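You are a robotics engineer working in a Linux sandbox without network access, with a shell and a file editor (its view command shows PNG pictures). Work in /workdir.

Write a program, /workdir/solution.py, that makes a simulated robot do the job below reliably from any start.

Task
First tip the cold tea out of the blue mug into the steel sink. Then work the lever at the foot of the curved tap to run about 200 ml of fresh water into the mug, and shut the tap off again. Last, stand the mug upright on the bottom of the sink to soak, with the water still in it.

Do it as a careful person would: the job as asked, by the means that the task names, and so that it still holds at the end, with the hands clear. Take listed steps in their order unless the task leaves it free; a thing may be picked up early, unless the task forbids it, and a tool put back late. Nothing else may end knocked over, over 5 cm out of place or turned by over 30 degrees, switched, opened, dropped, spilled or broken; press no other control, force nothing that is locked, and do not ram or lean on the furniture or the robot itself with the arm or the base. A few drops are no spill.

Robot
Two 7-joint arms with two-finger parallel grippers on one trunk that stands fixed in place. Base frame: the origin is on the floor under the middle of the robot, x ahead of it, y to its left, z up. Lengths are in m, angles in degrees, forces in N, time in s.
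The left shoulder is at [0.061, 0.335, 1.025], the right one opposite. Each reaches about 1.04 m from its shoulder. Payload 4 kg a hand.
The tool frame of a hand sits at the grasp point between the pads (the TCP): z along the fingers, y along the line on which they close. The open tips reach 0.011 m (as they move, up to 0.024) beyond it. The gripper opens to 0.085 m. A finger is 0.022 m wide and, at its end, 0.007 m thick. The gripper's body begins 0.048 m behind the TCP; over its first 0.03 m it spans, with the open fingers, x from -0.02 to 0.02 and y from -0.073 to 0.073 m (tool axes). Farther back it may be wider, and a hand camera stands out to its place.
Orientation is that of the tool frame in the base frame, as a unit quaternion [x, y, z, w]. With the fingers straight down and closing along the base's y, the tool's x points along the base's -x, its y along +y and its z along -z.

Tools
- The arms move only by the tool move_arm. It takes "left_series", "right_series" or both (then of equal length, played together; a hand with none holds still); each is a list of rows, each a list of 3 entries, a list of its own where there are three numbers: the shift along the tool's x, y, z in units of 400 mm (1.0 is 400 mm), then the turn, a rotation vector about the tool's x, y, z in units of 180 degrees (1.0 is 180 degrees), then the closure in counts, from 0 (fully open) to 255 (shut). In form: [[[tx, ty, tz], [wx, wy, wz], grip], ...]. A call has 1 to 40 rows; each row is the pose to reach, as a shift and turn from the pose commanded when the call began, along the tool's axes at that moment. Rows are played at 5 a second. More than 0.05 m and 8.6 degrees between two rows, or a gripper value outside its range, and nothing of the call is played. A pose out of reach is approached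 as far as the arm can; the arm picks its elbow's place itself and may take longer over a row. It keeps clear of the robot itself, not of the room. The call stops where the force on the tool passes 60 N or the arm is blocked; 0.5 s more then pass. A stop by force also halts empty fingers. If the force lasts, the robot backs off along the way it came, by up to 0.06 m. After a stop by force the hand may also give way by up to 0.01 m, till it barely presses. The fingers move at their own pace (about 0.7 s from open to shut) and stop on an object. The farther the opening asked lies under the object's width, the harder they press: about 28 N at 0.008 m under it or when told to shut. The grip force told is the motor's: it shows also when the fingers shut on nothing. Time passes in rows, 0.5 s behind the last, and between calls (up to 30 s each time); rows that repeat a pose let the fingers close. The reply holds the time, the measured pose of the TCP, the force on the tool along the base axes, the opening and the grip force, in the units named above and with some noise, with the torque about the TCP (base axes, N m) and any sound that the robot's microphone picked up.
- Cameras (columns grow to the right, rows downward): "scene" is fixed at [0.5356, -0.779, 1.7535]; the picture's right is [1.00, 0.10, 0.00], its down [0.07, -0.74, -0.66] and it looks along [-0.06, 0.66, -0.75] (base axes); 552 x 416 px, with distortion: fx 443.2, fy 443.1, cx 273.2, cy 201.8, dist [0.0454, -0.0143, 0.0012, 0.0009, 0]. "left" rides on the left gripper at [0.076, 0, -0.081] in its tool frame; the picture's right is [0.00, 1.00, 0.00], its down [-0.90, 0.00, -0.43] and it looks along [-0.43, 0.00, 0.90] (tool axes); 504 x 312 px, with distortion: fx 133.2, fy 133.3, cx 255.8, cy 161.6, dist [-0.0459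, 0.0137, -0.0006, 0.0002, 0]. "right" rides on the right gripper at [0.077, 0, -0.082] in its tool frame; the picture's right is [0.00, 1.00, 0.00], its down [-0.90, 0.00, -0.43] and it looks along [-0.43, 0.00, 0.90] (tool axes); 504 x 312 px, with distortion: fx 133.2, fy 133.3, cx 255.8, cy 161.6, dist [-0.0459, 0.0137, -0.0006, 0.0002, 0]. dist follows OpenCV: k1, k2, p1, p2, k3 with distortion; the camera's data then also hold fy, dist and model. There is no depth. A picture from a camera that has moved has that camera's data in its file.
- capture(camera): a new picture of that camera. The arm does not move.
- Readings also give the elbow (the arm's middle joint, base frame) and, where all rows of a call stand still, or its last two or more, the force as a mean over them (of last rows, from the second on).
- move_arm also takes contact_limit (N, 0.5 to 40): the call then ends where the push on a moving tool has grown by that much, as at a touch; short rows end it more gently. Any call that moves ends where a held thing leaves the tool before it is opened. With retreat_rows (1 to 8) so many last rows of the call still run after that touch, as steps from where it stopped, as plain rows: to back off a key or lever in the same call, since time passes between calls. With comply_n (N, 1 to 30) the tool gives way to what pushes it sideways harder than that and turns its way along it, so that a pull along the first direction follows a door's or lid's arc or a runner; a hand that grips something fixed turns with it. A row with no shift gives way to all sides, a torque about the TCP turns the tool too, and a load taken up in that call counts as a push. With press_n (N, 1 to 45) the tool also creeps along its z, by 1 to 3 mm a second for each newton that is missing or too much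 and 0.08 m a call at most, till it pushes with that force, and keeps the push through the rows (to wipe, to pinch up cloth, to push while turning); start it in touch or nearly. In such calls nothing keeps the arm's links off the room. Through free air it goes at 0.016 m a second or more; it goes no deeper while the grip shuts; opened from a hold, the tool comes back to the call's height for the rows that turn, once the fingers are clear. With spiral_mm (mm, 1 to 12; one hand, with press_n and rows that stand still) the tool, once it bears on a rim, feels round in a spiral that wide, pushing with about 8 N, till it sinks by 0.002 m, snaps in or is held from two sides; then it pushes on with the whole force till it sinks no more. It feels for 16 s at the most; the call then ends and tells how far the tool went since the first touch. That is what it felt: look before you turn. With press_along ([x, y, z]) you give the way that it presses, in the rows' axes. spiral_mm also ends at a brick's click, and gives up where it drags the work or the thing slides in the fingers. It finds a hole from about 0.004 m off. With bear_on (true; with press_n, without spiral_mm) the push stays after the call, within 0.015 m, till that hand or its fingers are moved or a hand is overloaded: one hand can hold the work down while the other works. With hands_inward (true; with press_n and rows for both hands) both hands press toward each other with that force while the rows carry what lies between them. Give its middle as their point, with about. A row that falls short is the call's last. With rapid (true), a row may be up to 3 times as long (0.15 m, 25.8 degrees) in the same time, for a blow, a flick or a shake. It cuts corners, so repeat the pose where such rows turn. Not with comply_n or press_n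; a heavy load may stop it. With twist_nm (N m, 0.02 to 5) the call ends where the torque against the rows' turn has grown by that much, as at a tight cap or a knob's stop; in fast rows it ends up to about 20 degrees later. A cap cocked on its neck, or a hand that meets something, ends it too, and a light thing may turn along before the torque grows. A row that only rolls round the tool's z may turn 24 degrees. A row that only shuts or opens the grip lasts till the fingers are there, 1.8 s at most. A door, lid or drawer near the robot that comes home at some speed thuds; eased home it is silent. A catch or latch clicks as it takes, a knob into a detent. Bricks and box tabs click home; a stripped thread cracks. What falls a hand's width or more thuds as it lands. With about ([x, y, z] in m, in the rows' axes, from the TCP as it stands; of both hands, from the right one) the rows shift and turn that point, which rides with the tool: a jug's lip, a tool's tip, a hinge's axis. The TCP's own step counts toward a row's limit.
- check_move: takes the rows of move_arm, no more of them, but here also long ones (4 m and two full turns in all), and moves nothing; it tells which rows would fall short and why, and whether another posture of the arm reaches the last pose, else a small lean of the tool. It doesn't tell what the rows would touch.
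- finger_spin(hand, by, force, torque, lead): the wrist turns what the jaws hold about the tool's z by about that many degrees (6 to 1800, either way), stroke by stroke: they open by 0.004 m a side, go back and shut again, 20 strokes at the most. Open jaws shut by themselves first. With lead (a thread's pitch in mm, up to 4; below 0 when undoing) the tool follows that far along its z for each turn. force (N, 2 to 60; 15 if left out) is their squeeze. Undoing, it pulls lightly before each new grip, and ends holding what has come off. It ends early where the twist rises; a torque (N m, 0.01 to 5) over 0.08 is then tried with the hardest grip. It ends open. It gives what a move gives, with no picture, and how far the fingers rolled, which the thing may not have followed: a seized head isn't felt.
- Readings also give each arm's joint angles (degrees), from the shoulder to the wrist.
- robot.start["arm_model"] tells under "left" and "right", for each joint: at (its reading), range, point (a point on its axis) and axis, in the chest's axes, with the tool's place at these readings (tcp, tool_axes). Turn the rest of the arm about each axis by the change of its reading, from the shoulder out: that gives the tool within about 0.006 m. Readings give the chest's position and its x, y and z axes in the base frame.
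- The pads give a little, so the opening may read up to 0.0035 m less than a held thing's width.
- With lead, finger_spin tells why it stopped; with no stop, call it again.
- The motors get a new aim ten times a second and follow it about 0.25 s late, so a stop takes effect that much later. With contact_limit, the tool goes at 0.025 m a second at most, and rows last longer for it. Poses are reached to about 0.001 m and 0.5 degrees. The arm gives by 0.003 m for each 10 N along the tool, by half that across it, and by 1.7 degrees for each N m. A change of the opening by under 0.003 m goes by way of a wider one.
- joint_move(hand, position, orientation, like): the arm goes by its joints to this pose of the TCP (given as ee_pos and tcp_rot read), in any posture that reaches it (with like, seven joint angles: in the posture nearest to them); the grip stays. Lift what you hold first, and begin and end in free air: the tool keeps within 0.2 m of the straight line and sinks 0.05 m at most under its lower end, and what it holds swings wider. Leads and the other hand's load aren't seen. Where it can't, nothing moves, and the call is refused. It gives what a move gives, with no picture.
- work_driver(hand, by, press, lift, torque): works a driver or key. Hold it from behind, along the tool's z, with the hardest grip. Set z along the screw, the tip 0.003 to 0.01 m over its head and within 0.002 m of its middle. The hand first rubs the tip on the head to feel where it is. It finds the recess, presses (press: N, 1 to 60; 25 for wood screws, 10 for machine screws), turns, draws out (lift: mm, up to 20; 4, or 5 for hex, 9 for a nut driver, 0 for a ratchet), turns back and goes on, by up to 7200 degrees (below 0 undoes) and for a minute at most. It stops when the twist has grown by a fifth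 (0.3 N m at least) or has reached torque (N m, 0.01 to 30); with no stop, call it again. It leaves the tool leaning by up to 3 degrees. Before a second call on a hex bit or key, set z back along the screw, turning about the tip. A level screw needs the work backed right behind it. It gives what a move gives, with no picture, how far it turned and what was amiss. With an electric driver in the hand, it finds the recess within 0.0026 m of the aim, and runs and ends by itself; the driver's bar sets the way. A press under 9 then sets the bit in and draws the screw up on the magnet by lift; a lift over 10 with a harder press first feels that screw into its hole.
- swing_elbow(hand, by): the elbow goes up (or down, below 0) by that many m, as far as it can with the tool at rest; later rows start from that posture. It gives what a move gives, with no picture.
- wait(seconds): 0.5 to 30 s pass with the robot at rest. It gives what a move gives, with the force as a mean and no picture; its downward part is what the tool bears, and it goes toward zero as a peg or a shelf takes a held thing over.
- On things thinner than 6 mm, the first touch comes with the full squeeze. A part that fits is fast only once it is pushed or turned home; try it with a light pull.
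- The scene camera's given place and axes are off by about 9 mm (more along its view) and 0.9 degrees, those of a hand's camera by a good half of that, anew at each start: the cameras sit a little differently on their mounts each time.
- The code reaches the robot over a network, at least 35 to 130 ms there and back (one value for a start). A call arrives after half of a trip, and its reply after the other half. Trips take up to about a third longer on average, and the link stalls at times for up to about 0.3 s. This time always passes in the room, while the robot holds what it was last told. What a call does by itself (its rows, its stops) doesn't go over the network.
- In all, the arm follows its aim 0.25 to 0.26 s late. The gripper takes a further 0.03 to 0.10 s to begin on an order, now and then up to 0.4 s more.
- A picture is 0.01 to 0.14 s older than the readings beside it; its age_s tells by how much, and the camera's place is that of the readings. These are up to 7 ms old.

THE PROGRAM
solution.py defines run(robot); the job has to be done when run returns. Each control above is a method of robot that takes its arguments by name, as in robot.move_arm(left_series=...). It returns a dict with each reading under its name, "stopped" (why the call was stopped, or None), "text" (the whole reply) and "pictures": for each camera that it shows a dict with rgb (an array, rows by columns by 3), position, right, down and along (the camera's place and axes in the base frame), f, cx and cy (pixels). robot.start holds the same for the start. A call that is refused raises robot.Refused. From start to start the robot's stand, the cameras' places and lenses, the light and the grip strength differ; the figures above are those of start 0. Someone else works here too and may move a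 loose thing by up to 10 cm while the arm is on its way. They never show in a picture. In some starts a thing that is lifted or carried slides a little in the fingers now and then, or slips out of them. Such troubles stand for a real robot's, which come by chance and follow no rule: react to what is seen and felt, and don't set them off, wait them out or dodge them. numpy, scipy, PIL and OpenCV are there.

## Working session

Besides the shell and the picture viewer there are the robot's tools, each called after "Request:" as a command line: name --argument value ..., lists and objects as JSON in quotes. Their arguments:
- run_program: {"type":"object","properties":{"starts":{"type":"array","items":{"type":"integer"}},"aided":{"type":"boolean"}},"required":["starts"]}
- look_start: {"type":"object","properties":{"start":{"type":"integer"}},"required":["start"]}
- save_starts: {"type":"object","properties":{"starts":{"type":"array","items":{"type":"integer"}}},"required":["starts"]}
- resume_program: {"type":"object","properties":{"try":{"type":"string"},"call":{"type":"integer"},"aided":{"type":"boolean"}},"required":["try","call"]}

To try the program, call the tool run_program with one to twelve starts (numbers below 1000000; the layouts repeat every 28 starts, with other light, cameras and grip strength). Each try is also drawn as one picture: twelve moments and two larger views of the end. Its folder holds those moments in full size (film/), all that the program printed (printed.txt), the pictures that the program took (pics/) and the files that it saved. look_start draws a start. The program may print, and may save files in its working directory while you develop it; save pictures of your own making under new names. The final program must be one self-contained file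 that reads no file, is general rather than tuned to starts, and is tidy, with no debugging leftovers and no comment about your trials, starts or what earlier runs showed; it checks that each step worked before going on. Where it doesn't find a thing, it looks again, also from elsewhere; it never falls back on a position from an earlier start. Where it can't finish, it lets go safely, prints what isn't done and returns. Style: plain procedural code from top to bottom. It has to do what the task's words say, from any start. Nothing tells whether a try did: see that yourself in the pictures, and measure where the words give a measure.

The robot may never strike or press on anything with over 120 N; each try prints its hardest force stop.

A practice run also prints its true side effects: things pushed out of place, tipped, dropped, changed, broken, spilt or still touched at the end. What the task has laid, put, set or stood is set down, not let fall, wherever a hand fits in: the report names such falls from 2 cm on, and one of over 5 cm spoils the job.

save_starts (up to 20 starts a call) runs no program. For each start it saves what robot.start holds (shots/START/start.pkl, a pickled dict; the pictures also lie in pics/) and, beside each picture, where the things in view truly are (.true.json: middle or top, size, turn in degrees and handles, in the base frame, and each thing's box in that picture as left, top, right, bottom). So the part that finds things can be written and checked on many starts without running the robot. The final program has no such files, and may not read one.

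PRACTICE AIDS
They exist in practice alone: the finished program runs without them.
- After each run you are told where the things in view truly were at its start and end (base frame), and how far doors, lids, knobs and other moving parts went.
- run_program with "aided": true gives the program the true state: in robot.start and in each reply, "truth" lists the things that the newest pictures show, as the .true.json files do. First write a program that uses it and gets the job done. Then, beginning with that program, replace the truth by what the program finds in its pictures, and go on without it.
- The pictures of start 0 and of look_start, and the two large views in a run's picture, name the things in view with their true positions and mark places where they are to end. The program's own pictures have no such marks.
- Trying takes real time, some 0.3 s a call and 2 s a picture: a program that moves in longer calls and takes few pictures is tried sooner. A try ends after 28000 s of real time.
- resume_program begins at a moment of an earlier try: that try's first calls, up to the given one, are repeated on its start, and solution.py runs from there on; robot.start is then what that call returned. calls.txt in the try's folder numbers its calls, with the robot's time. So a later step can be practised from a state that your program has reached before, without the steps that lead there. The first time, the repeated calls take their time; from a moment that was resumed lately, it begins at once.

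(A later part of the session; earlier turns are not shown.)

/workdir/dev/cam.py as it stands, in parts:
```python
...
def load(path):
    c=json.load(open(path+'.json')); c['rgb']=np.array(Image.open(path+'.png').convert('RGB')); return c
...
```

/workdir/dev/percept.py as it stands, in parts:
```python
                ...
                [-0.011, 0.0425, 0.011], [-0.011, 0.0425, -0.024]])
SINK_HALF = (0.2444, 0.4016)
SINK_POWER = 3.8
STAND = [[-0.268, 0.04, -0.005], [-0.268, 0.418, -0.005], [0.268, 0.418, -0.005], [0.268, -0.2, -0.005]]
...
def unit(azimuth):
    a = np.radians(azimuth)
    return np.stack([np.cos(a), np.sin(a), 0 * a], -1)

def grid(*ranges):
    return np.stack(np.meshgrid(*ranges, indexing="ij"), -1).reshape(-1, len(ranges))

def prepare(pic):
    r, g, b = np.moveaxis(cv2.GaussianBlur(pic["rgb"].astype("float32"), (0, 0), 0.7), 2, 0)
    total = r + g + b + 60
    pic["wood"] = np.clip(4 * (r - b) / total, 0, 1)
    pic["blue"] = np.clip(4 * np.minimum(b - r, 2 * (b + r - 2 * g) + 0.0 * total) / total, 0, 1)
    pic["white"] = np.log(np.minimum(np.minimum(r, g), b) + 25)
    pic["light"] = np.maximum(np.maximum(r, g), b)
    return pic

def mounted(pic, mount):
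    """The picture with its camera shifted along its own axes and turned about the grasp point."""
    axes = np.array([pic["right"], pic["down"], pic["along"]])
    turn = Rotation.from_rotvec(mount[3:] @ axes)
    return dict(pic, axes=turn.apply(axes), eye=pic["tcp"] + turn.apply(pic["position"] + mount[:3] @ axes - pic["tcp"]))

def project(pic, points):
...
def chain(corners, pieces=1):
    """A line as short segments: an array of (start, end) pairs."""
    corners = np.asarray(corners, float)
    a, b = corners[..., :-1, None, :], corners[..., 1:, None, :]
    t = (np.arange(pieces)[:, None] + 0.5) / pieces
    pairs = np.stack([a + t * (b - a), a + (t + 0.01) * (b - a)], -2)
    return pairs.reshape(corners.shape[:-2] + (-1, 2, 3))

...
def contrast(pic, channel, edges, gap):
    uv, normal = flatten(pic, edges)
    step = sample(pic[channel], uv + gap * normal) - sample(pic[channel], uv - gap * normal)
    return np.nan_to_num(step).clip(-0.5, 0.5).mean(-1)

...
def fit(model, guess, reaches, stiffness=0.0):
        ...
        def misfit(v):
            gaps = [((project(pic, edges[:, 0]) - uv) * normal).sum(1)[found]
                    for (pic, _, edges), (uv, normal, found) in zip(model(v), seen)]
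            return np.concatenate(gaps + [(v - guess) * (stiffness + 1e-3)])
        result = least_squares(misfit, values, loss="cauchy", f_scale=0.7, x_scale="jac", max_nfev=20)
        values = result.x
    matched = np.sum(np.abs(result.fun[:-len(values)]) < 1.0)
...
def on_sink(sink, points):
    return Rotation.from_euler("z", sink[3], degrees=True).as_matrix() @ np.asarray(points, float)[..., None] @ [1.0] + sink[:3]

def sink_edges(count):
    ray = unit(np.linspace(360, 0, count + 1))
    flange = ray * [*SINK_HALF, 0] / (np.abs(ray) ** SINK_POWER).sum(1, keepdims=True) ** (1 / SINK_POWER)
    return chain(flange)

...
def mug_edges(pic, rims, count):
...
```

```bash
cd /workdir && sed -i 's/SINK_HALF = (0.2444, 0.4016)/SINK_HALF = (0.2456, 0.4045)/; s/SINK_POWER = 3.8$/SINK_POWER = 3.85/' dev/percept.py && cat > /tmp/t4.py <<'E'
import sys,time;sys.path.insert(0,'/workdir/dev')
from percept import *
import percept,pickle
np.set_printoptions(suppress=True,precision=1,linewidth=170)
D=pickle.load(open('/tmp/D.pkl','rb'))
C=np.array([.7687,-.0732,.8818]);PT=np.array([[.803,-.066,1.015],[.84,.114,.95]])
E=sink_edges(120)
def search(pics):
    places = grid(np.arange(0.55, 1.05, 0.015), np.arange(-0.3, 0.25, 0.015), np.arange(0.82, 0.95, 0.02))
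    guesses = []
    for yaw in range(-12, 13, 4):
        edges = on_sink([0, 0, 0, yaw], sink_edges(36))
        scores = sum(contrast(pic, "wood", edges + places[:, None, None], 3) for pic in pics)/len(pics)
        guesses.append((scores.max(), [*places[scores.argmax()], yaw]))
    return max(guesses)
for s,(o,S) in D.items():
    T={c['tag']:c for c in S}
    t=time.time();sc,g=search([mounted(T[k],np.r_[T[k]['mount'],0,0,0]) for k in('L1','R1')]);print(s,round(sc,2),(np.array(g)[:3]-o-C)*1000,g[3],round(time.time()-t,1))
    v=np.r_[g,np.zeros(6)]
    for tags in (['L1','R1'],['L1','R1','L2'],['L1','R1','L2','L5'],['L1','R1','L2','L5','L7'],['L1','R1','L2','L5','L7','R4']):
        P=[T[k] for k in tags];t=time.time()
        v,q=fit(lambda v:[(mounted(c,np.r_[c['mount'],v[4:7] if c['hand']=='left' else v[7:]]),'wood',on_sink(v,E)) for c in P],np.r_[v[:4],np.zeros(6)],(5,3,2,2),np.r_[0,0,0,0,np.ones(6)*100])
        print('   ',len(tags),(on_sink(v,PT-C)-o-PT).ravel()*1000,v[3].round(2),np.degrees(v[4:]),round(q,2),round(time.time()-t,1))
E
time python3 /tmp/t4.py
```

```text
0 0.32 [-8.7 -1.8 -1.8] 0 2.2
    2 [-3.6  0.1 -6.1 -5.9  0.6 -6.1] 0.73 [ 0.4 -0.1 -0.1 -0.1  0.4 -0.4] 0.7 0.1
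    3 [-2.  -0.2 -2.3 -3.9  0.1 -2.3] 0.63 [ 0.8 -0.1 -0.   0.1  0.4 -0.2] 0.64 0.2
    4 [-2.5 -0.6 -3.  -5.  -0.  -3. ] 0.82 [ 0.7 -0.  -0.1  0.1  0.4 -0.3] 0.55 0.3
    5 [-1.2 -0.4 -0.1 -3.  -0.  -0.1] 0.59 [ 0.9 -0.1  0.3  0.3  0.4 -0.1] 0.49 0.3
    6 [-1.4 -0.2 -0.8 -3.3  0.2 -0.8] 0.58 [ 0.9 -0.1  0.2  0.2  0.4 -0.1] 0.48 0.3
1 0.33 [-13.7  -6.8  -1.8] 0 2.0
    2 [-4.7  3.4 -6.2 -7.1  3.9 -6.2] 0.76 [-0.1 -0.2  0.   0.3 -0.1 -1. ] 0.72 0.1
    3 [-1.9  1.  -3.  -4.6  1.5 -3. ] 0.87 [ 0.2  0.  -0.1  0.5  0.  -0.7] 0.63 0.1
    4 [-1.7  0.9 -2.1 -4.8  1.5 -2.1] 0.99 [ 0.3  0.  -0.1  0.5  0.1 -0.7] 0.57 0.2
    5 [-0.5  0.8  0.2 -2.9  1.3  0.2] 0.77 [ 0.5 -0.   0.2  0.7  0.  -0.6] 0.52 0.2
    6 [-0.3  0.7  0.1 -2.6  1.1  0.1] 0.7 [ 0.5 -0.   0.2  0.6 -0.  -0.5] 0.5 0.2
10 0.29 [ 1.3 -6.8 -1.8] 0 1.7
    2 [-2.   0.9 -5.7 -3.8  1.2 -5.7] 0.58 [-0.1 -0.1  0.1 -0.3  0.7 -0.7] 0.7 0.1
    3 [-1.4  0.2 -3.6 -3.7  0.6 -3.6] 0.73 [ 0.  -0.   0.1 -0.1  0.8 -0.6] 0.61 0.1
    4 [-1.1 -0.1 -2.8 -4.   0.5 -2.8] 0.91 [ 0.1  0.  -0.  -0.   0.8 -0.7] 0.54 0.2
    5 [ 0.2  0.3 -0.1 -1.9  0.7 -0.1] 0.67 [ 0.4 -0.1  0.3  0.2  0.8 -0.7] 0.5 0.2
    6 [-0.6  0.4 -0.6 -2.5  0.8 -0.6] 0.58 [ 0.3 -0.   0.3 -0.1  0.4 -0.1] 0.47 0.3
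23 0.35 [-8.7  8.2 -1.8] 0 1.6
    2 [-2.6  0.7 -3.5 -4.6  1.1 -3.5] 0.64 [-0.2  0.   0.2 -0.3  0.2 -0.2] 0.75 0.1
    3 [-0.5 -0.2 -1.2 -2.5  0.2 -1.2] 0.64 [ 0.2  0.1  0.3 -0.1  0.3 -0.1] 0.65 0.1
    4 [-0.   0.1 -0.3 -2.4  0.6 -0.3] 0.75 [ 0.2  0.1  0.2  0.   0.3 -0.1] 0.57 0.1
    5 [ 0.3  0.6  0.5 -1.9  1.1  0.5] 0.71 [ 0.3  0.   0.3  0.1  0.3 -0.1] 0.53 0.2
    6 [ 0.1  0.7  0.3 -2.1  1.1  0.3] 0.72 [ 0.3  0.   0.3  0.   0.3 -0.1] 0.51 0.2
3 0.3 [ 6.3 -1.8 -1.8] 0 1.4
    2 [-2.8 -0.3 -2.5 -5.1  0.2 -2.5] 0.73 [-0.6 -0.2  0.  -0.8  0.1 -0.1] 0.72 0.2
    3 [-1.1 -0.5  0.1 -3.6  0.   0.1] 0.8 [-0.3 -0.2 -0.  -0.5  0.1 -0. ] 0.65 0.2
    4 [-1.5 -0.6 -0.5 -4.3 -0.1 -0.5] 0.88 [-0.4 -0.2  0.  -0.6  0.1 -0.1] 0.56 0.2
    5 [-1.1 -0.8  0.7 -3.3 -0.4  0.7] 0.69 [-0.3 -0.2  0.2 -0.5  0.1  0.1] 0.52 0.2
    6 [-1.  -0.8  0.7 -3.2 -0.4  0.7] 0.69 [-0.3 -0.2  0.2 -0.5  0.1  0.1] 0.5 0.3
real	0m14.583s
user	0m12.403s
sys	0m2.417s
```

```bash
cd /workdir && cat > /tmp/t5.py <<'E'
import sys,time;sys.path.insert(0,'/workdir/dev')
from percept import *
import percept,pickle
from PIL import Image,ImageDraw
np.set_printoptions(suppress=True,precision=4,linewidth=170)
D=pickle.load(open('/tmp/D.pkl','rb'))
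keys=[(s,h) for s in D for h in('left','right')]
def shape(p):
    t=np.linspace(360,0,121);ray=unit(t)
    return on_sink(p[:4],chain(ray*[p[4],p[5],0]/(np.abs(ray)**p[6]).sum(1,keepdims=True)**(1/p[6])))
n=7
def model(v):
    E=shape(v[:n]);return [(mounted(c,np.r_[c['mount'],v[n+3*k:n+3*k+3]]),'wood',E+D[s][0]) for k,(s,h) in enumerate(keys) for c in D[s][1] if c['hand']==h and c['tag'] not in('start','L6','R3')]
v,q=fit(model,np.r_[.7687,-.0732,.8818,.7,.2456,.4045,3.85,np.zeros(30)],(3,2,2),np.r_[np.ones(n)*.01,np.ones(30)*150]);print(v[:n],q);print(np.degrees(v[n:]).reshape(-1,6).round(2))
V={}
for k,(s,h) in enumerate(keys):
    for c in D[s][1]:
        if c['hand']==h: V[s,c['tag']]=mounted(c,np.r_[c['mount'],v[n+3*k:n+3*k+3]])
pickle.dump(({s:D[s][0] for s in D},V),open('/tmp/V.pkl','wb'))
def model(v):
    percept.MUG_RADIUS,percept.MUG_FOOT,percept.MUG_HEIGHT=v[3:6]
    return [p for s in D for t in('L1','R1','L2','L3','L5','L6') for p in mug_edges(V[s,t],v[:3]+D[s][0],14)]
v,q=fit(model,[.67,-.249,.994,.039,.039,.095],(3,2,2));print(v,q)
W=Image.new('RGB',(320*5,320*4));k=0
for s,tag in [(s,t) for s in (0,23) for t in ('L1','R1','L2','L5','L6')]:
    c=V[s,tag];parts=mug_edges(c,v[:3]+D[s][0],14);uv=project(c,np.concatenate([p[2][:,0] for p in parts]));h=40 if tag!='L6' else 64;u0,v0=(uv.mean(0)-h).astype(int);sc=160/h
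    for j,im in enumerate((c['rgb'],np.dstack([c['blue']*255,np.exp(c['white']).clip(0,255)*.6,c['blue']*255]).astype('uint8'))):
        I=Image.fromarray(im).crop((u0,v0,u0+2*h,v0+2*h)).resize((320,320),Image.BICUBIC);d=ImageDraw.Draw(I)
        for p in (uv-[u0,v0]+.5)*sc: d.ellipse((p[0]-1,p[1]-1,p[0]+1,p[1]+1),fill='red')
        W.paste(I,(k%5*320,(k//5*2+j)*320))
    k+=1
W.save('/tmp/v.png')
E
time python3 /tmp/t5.py
```

```text
[ 0.7677 -0.0732  0.8832  0.8434  0.2442  0.4025  3.986 ] 0.45185185185185184
[[ 1.   -0.25  0.19  0.31  0.27 -0.14]
 [ 0.56  0.04  0.14  0.59 -0.04 -0.61]
 [ 0.39 -0.02  0.27 -0.1   0.38 -0.25]
 [ 0.26  0.14  0.22  0.    0.24 -0.14]
 [-0.3  -0.25  0.06 -0.57 -0.    0.03]]
[ 0.6702 -0.2505  0.9929  0.0395  0.0293  0.0937] 0.7109452736318408
real	0m12.802s
user	0m11.561s
sys	0m4.508s
```

View /tmp/v.png

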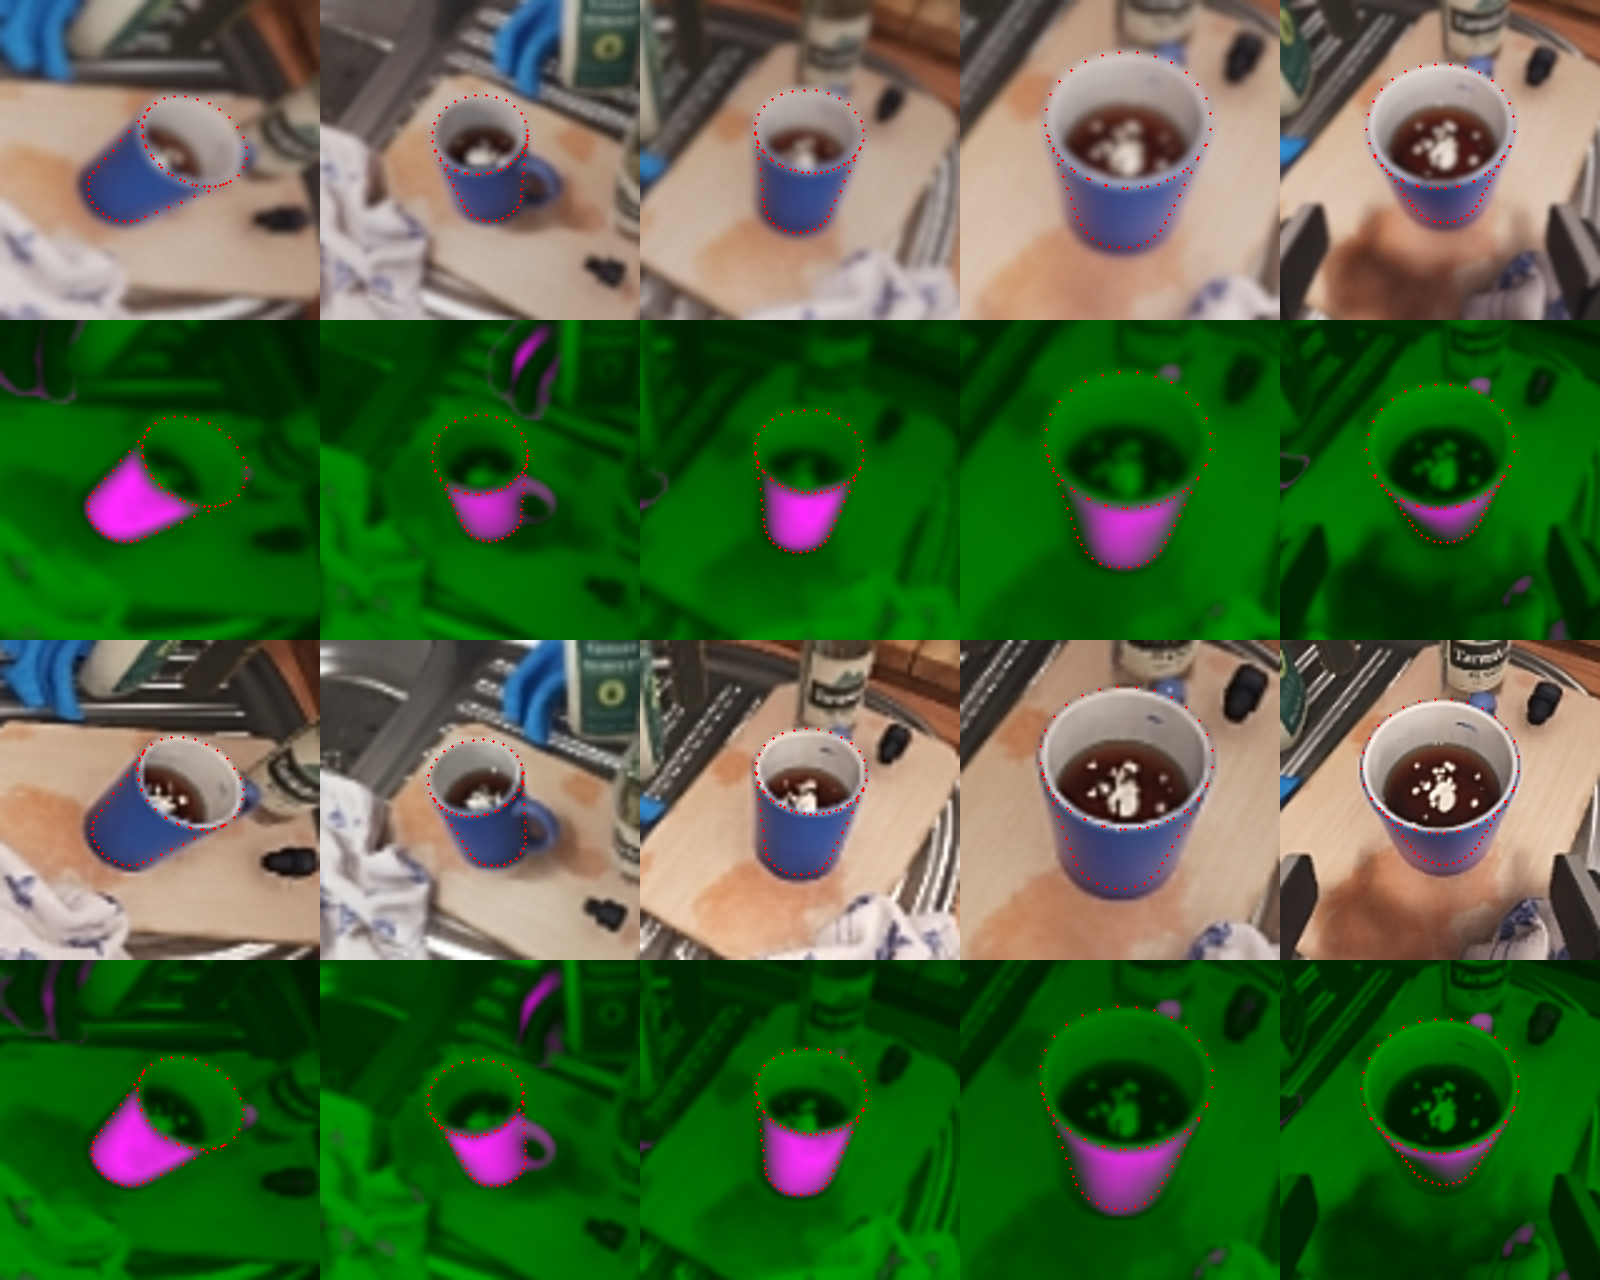

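```bash
cd /workdir && python3 - <<'E'
s=open('dev/percept.py').read()
s=s.replace('''    pic["blue"] = np.clip(4 * np.minimum(b - r, 2 * (b + r - 2 * g) + 0.0 * total) / total, 0, 1)
''','''    pic["blue"] = 3 * (b - r) / total
    pic["glaze"] = np.clip(6 * np.minimum(b - r, 2 * (b + r - 2 * g)) / total, 0, 1)
''').replace("(0.2456, 0.4045)","(0.2442, 0.4025)").replace("= 3.85","= 4")
open('dev/percept.py','w').write(s)
E
cat > /tmp/t6.py <<'E'
import sys,time;sys.path.insert(0,'/workdir/dev')
from percept import *
import percept,pickle
from PIL import Image,ImageDraw
np.set_printoptions(suppress=True,precision=4,linewidth=170)
O,V=pickle.load(open('/tmp/V.pkl','rb'))
for c in V.values():prepare(c)
def model(v):
    percept.MUG_RADIUS,percept.MUG_FOOT,percept.MUG_HEIGHT=v[3:6]
    return [p for s in O for t in('L1','R1','L2','L3','L5','L6') for p in mug_edges(V[s,t],v[:3]+O[s],14)]
v,q=fit(model,[.67,-.249,.994,.039,.037,.095],(3,2,2));print(v,q)
T=np.array([.67,-.249,.994])
def search(pic,o):
    places=grid(np.arange(.5,1.0,.008),np.arange(-.5,.3,.008),[.994])+o
    parts=mug_edges(pic,places,6)
    gap=0.008*pic['f']/np.linalg.norm(places-pic['eye'],axis=1)[:,None,None]
    sc=sum(contrast(pic,ch,E,gap) for _,ch,E in parts)+2*contrast(pic,'glaze',parts[0][2],gap)
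    b=places[sc.argmax()];far=np.linalg.norm(places-b,axis=1)>.06
    return b,sc.max(),sc[far].max()
for s in O:
    for t in('L1','R1','L2','L5','L6'):
        t0=time.time();b,s1,s2=search(V[s,t],O[s]);t0=time.time()-t0
        w,q=fit(lambda v:mug_edges(V[s,t],v,16),b,(4,3,2))
        w2,q2=fit(lambda v:mug_edges(V[s,t],v,16),b,(4,3,2),np.array([0,0,2000]))
        print(s,t,((b-O[s]-T)*1000).round(0),round(s1,2),round(s2,2),round(t0,1),((w-O[s]-T)*1000).round(1),round(q,2),((w2-O[s]-T)*1000).round(1),round(q2,2))
E
time python3 /tmp/t6.py
```

```text
[ 0.6702 -0.2501  0.993   0.0397  0.0322  0.0926] 0.6800995024875622
0 L1 [-2.  5.  0.] 1.41 0.56 0.4 [ 1.7  0.3 -1.7] 0.57 [ 1.   1.7 -0. ] 0.55
0 R1 [ 6. -3.  0.] 1.02 0.57 0.2 [-10.4  -8.5  24.7] 0.51 [ 0.1 -0.3  0. ] 0.6
0 L2 [-2. -3.  0.] 1.23 0.52 0.1 [ 1.5 -2.2  0.4] 0.58 [ 1.6 -2.6  0. ] 0.58
0 L5 [-2. -3.  0.] 1.05 0.51 0.2 [-0.6 -0.1  1.8] 0.68 [-0.2 -1.   0.1] 0.68
0 L6 [ 6. -3.  0.] 0.85 0.47 0.2 [ 0.1 -2.3 -1.5] 0.6 [-0.5 -1.8 -0.2] 0.62
1 L1 [-2.  5.  0.] 1.48 0.4 0.2 [-1.6  1.7  2.4] 0.81 [-0.  -0.2  0. ] 0.82
1 R1 [-2. -3.  0.] 1.12 0.46 0.1 [-8.5 -8.4 20.5] 0.49 [1.9 0.3 0. ] 0.48
1 L2 [-2.  5.  0.] 1.24 0.49 0.2 [-0.6  1.2  2.2] 0.78 [-0.1 -0.5  0. ] 0.81
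1 L5 [-2. -3.  0.] 1.01 0.43 0.1 [-0.6  0.4 -0.2] 0.74 [-0.6  0.6 -0. ] 0.74
1 L6 [ 6. -3.  0.] 0.72 0.43 0.1 [ 0.8 -2.4 -3.9] 0.51 [ 0.8 -2.4 -3.8] 0.51
10 L1 [-2.  5.  0.] 1.4 0.47 0.1 [ 0.8 -0.3  0.1] 0.74 [ 0.8 -0.4  0. ] 0.74
10 R1 [-2. -3.  0.] 1.07 0.44 0.1 [-3.6 -3.8  8.5] 0.48 [ 1.4 -0.1  0. ] 0.57
10 L2 [-2. -3.  0.] 1.19 0.5 0.1 [ 0.1 -1.  -0. ] 0.75 [ 0.1 -0.9 -0. ] 0.75
10 L5 [-2. -3.  0.] 0.98 0.37 0.1 [-0.2 -0.4  0. ] 0.73 [-0.2 -0.4  0. ] 0.73
10 L6 [ 6. -3.  0.] 0.68 0.4 0.1 [ 3.  -7.6 -7.5] 0.44 [ 2.8 -7.1 -6.9] 0.45
23 L1 [-2.  5.  0.] 1.37 0.51 0.1 [-0.9  1.   1.9] 0.81 [ 0.  -0.3  0. ] 0.79
23 R1 [6. 5. 0.] 1.16 0.47 0.1 [-9.8 -9.6 21.7] 0.6 [-0.3 -0.1  0. ] 0.69
23 L2 [-2.  5.  0.] 1.23 0.5 0.1 [-0.5  0.6  1.1] 0.81 [-0.2 -0.2  0. ] 0.81
23 L5 [-2. -3.  0.] 1.08 0.47 0.1 [-0.8  0.5  0.2] 0.79 [-0.7  0.3  0. ] 0.79
23 L6 [ 6. -3.  0.] 0.71 0.48 0.1 [ 0.9 -2.4 -3.7] 0.56 [ 0.8 -2.2 -3.4] 0.52
3 L1 [-2.  5.  0.] 1.41 0.47 0.1 [ 1.6 -0.1  0.9] 0.62 [ 1.9 -0.9  0. ] 0.61
3 R1 [ 6. -3.  0.] 0.96 0.58 0.1 [-14.5 -12.4  33.7] 0.51 [-1.5 -0.8  0. ] 0.57
3 L2 [-2. -3.  0.] 1.27 0.44 0.1 [ 1.4 -2.   0.7] 0.69 [ 1.6 -2.5  0. ] 0.7
3 L5 [-2. -3.  0.] 1.08 0.51 0.1 [0.2 0.  1.9] 0.74 [ 0.4 -1.   0.2] 0.74
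3 L6 [ 6. -3.  0.] 0.76 0.46 0.8 [ 0.8 -2.4 -1.7] 0.58 [ 5.5 -4.  -0. ] 0.27
real	0m11.935s
user	0m12.461s
sys	0m1.658s
```

```bash
cd /workdir && cat > /tmp/t7.py <<'E'
import sys,time;sys.path.insert(0,'/workdir/dev')
from percept import *
import percept,pickle
np.set_printoptions(suppress=True,precision=4,linewidth=170)
O,V=pickle.load(open('/tmp/V.pkl','rb'))
for c in V.values():prepare(c)
T=np.array([.67,-.249,.994])
def rim(pic,c,r,r2):
    s=pic['eye']-c;f=np.degrees(np.arctan2(s[1],s[0]))
    return [(pic,'white',chain(c+r*unit(np.linspace(0,360,49)))),(pic,'blue',chain(c+r2*unit(f+np.linspace(90,270,25)))),(pic,'blue',chain(c+r*unit(f+np.linspace(50,-50,13))))]
v,q=fit(lambda v:[p for s in O for t in('L1','L2','L3','L5','L6') for p in rim(V[s,t],v[:3]+O[s],*v[3:])],[*T,.039,.039],(3,2,2));print(v,q)
rng=np.random.default_rng(0)
for s in O:
    for t in('L2','L5','L6'):
        g=T+O[s]+np.r_[rng.uniform(-.005,.005,2),0];c=V[s,t]
        w,q=fit(lambda x:rim(c,x,*v[3:]),g,(5,3,2))
        w2,q2=fit(lambda x:rim(c,x,*v[3:]),g,(5,3,2),np.array([0,0,2000]))
        print(s,t,((w-O[s]-T)*1000).round(1),round(q,2),((w2-O[s]-T)*1000).round(1),round(q2,2))
E
time python3 /tmp/t7.py
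```

```text
[ 0.6704 -0.251   0.9923  0.0397  0.0408] 0.7390476190476191
0 L2 [-2.8  9.2 11.4] 0.71 [ 1.3 -1.5  0.2] 0.71
0 L5 [-0.5 -0.3  1.2] 0.73 [-0.1 -1.1  0.1] 0.73
0 L6 [ 0.8 -3.2 -3.2] 0.79 [ 0.7 -3.2 -3.1] 0.79
1 L2 [-1.   2.8  3.8] 0.79 [ 0.  -0.7  0.1] 0.79
1 L5 [ 0.2 -1.5 -2.6] 0.79 [ 0.1 -1.2 -2.1] 0.79
1 L6 [ 0.9 -2.8 -4.4] 0.9 [ 0.9 -2.8 -4.4] 0.92
10 L2 [-1.8  4.9  5.6] 0.79 [-0.1 -0.3  0.1] 0.76
10 L5 [ 0.2 -1.8 -1.6] 0.8 [-0.1 -0.7 -0.3] 0.79
10 L6 [ 0.9 -3.  -3.8] 0.87 [ 0.9 -3.  -3.7] 0.87
23 L2 [-1.   2.5  2.9] 0.8 [-0.1  0.   0.1] 0.8
23 L5 [ 0.3 -2.2 -3.2] 0.81 [ 0.  -1.7 -2.6] 0.79
23 L6 [ 1.1 -2.9 -4.6] 0.87 [ 1.1 -2.9 -4.6] 0.87
3 L2 [-1.9  8.3 10.6] 0.73 [ 1.4 -1.7  0.3] 0.73
3 L5 [ 0.3 -0.5  1.2] 0.8 [ 0.7 -1.3  0.2] 0.79
3 L6 [ 1.2 -3.3 -3.1] 0.87 [ 1.2 -3.3 -3. ] 0.87
real	0m3.366s
user	0m3.194s
sys	0m0.420s
```

```bash
cd /workdir && python3 - <<'E'
s=open('dev/percept.py').read()
s=s.replace('''            return np.concatenate(gaps + [(v - guess) * (stiffness + 1e-3)])
        result = least_squares(misfit, values, loss="cauchy", f_scale=0.7, x_scale="jac", max_nfev=20)
''','''            return np.r_[np.tanh(np.concatenate(gaps) / (0.6 * reach)), (v - guess) * (stiffness + 1e-3)]
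        result = least_squares(misfit, values, x_scale="jac", max_nfev=20)
''').replace("< 1.0)","< 0.7)")
open('dev/percept.py','w').write(s)
s=open('/tmp/t7.py').read()
s=s.replace("v,q=fit(lambda v:[p for s in O for t in('L1','L2','L3','L5','L6') for p in rim(V[s,t],v[:3]+O[s],*v[3:])],[*T,.039,.039],(3,2,2));print(v,q)",
"""for t in('L2','L5','L6'):
    v,q=fit(lambda v:[p for s in O for p in rim(V[s,t],v[:3]+O[s],*v[3:])],[*T,.039,.039],(3,2,2),np.array([0,0,1e5,0,0]));print(v,q)""")
open('/tmp/t7.py','w').write(s)
E
python3 /tmp/t7.py; python3 /tmp/t4.py | grep -E "^ +(2|4|6)"
```

```text
[ 0.6702 -0.2498  0.994   0.0408  0.0413] 0.7666666666666667
[ 0.6699 -0.2496  0.994   0.0395  0.0404] 0.7785714285714286
[ 0.6699 -0.2498  0.994   0.0386  0.0397] 0.8452380952380952
0 L2 [-4.9 15.9 18.9] 0.71 [ 2.2 -4.   0. ] 0.52
0 L5 [-2.   3.6  6.9] 0.73 [ 0.4 -1.9  0.2] 0.58
0 L6 [-0.6 -0.7  1. ] 0.77 [-0.3 -1.2  0.2] 0.76
1 L2 [-3.   9.8 11.5] 0.79 [ 0.6 -1.2  0.1] 0.76
1 L5 [-1.   2.3  2.9] 0.79 [-0.3  0.3  0.2] 0.77
1 L6 [-0.1 -0.6 -0.6] 0.89 [-0.2 -0.4 -0.2] 0.93
10 L2 [-3.6 11.6 12.8] 0.79 [ 0.3 -1.   0.2] 0.73
10 L5 [-1.   2.3  3.8] 0.8 [-0.  -0.7  0.3] 0.79
10 L6 [ 0.  -0.8 -0.1] 0.87 [-0.  -0.7 -0. ] 0.87
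23 L2 [-3.2  9.5 10.8] 0.81 [ 0.4 -0.2  0.1] 0.81
23 L5 [-1.3  1.9  2.6] 0.79 [-0.5  0.1  0.2] 0.77
23 L6 [-0.1 -0.6 -0.6] 0.85 [-0.2 -0.5 -0.2] 0.88
3 L2 [-3.7 14.7 17.7] 0.74 [ 2.2 -4.3  0.1] 0.54
3 L5 [-0.9  3.4  6.6] 0.8 [ 1.  -1.5  0.4] 0.68
3 L6 [ 0.2 -1.1  0.8] 0.87 [ 0.3 -1.3  0.3] 0.87
    2 [-4.8 -0.1 -4.3 -7.5  0.4 -4.3] 0.84 [ 0.4 -0.  -0.1 -0.1  0.3 -0.4] 0.74 0.2
    4 [-3.2 -0.4 -1.2 -6.1  0.1 -1.2] 0.93 [ 0.7 -0.  -0.   0.1  0.4 -0.4] 0.56 0.3
    6 [-2.3 -0.4  0.6 -4.6  0.   0.6] 0.71 [ 0.9 -0.1  0.3  0.2  0.3 -0.2] 0.49 0.7
    2 [-5.2  1.  -4.2 -7.3  1.4 -4.2] 0.66 [-0.1 -0.   0.2  0.2 -0.1 -0.7] 0.74 0.2
    4 [-2.3 -0.  -0.2 -5.3  0.6 -0.2] 0.97 [ 0.4  0.1  0.   0.5 -0.1 -0.6] 0.58 0.7
    6 [-1.3  0.4  1.5 -4.1  0.9  1.5] 0.86 [ 0.6  0.   0.2  0.6 -0.1 -0.6] 0.5 0.7
    2 [-2.9  0.2 -4.1 -4.7  0.5 -4.1] 0.58 [-0.1  0.   0.2 -0.3  0.6 -0.5] 0.71 0.2
    4 [-1.7 -0.5 -0.9 -4.5  0.1 -0.9] 0.9 [ 0.2  0.1  0.1 -0.1  0.6 -0.5] 0.56 0.7
    6 [-1.4 -0.   0.8 -3.7  0.4  0.8] 0.74 [ 0.3  0.   0.3 -0.1  0.4 -0.3] 0.49 1.1
    2 [-3.1 -0.2 -1.4 -5.7  0.3 -1.4] 0.81 [-0.1  0.2  0.2 -0.2  0.2 -0.2] 0.77 0.1
    4 [-0.8 -0.2  1.3 -3.4  0.4  1.3] 0.83 [ 0.3  0.1  0.3  0.   0.3 -0.1] 0.59 0.2
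    6 [-0.8  0.4  1.9 -3.3  0.9  1.9] 0.81 [ 0.3  0.1  0.3  0.1  0.2 -0.2] 0.52 0.4
    2 [-2.2 -1.2  1.  -5.2 -0.6  1. ] 0.95 [-0.4 -0.1 -0.1 -0.5  0.1 -0.1] 0.75 0.1
    4 [-2.3 -0.9  1.1 -5.4 -0.3  1.1] 0.97 [-0.4 -0.1  0.1 -0.5  0.1 -0.1] 0.59 0.2
    6 [-2.  -1.1  2.3 -4.6 -0.6  2.3] 0.83 [-0.2 -0.1  0.2 -0.5  0.1 -0. ] 0.51 0.4
```

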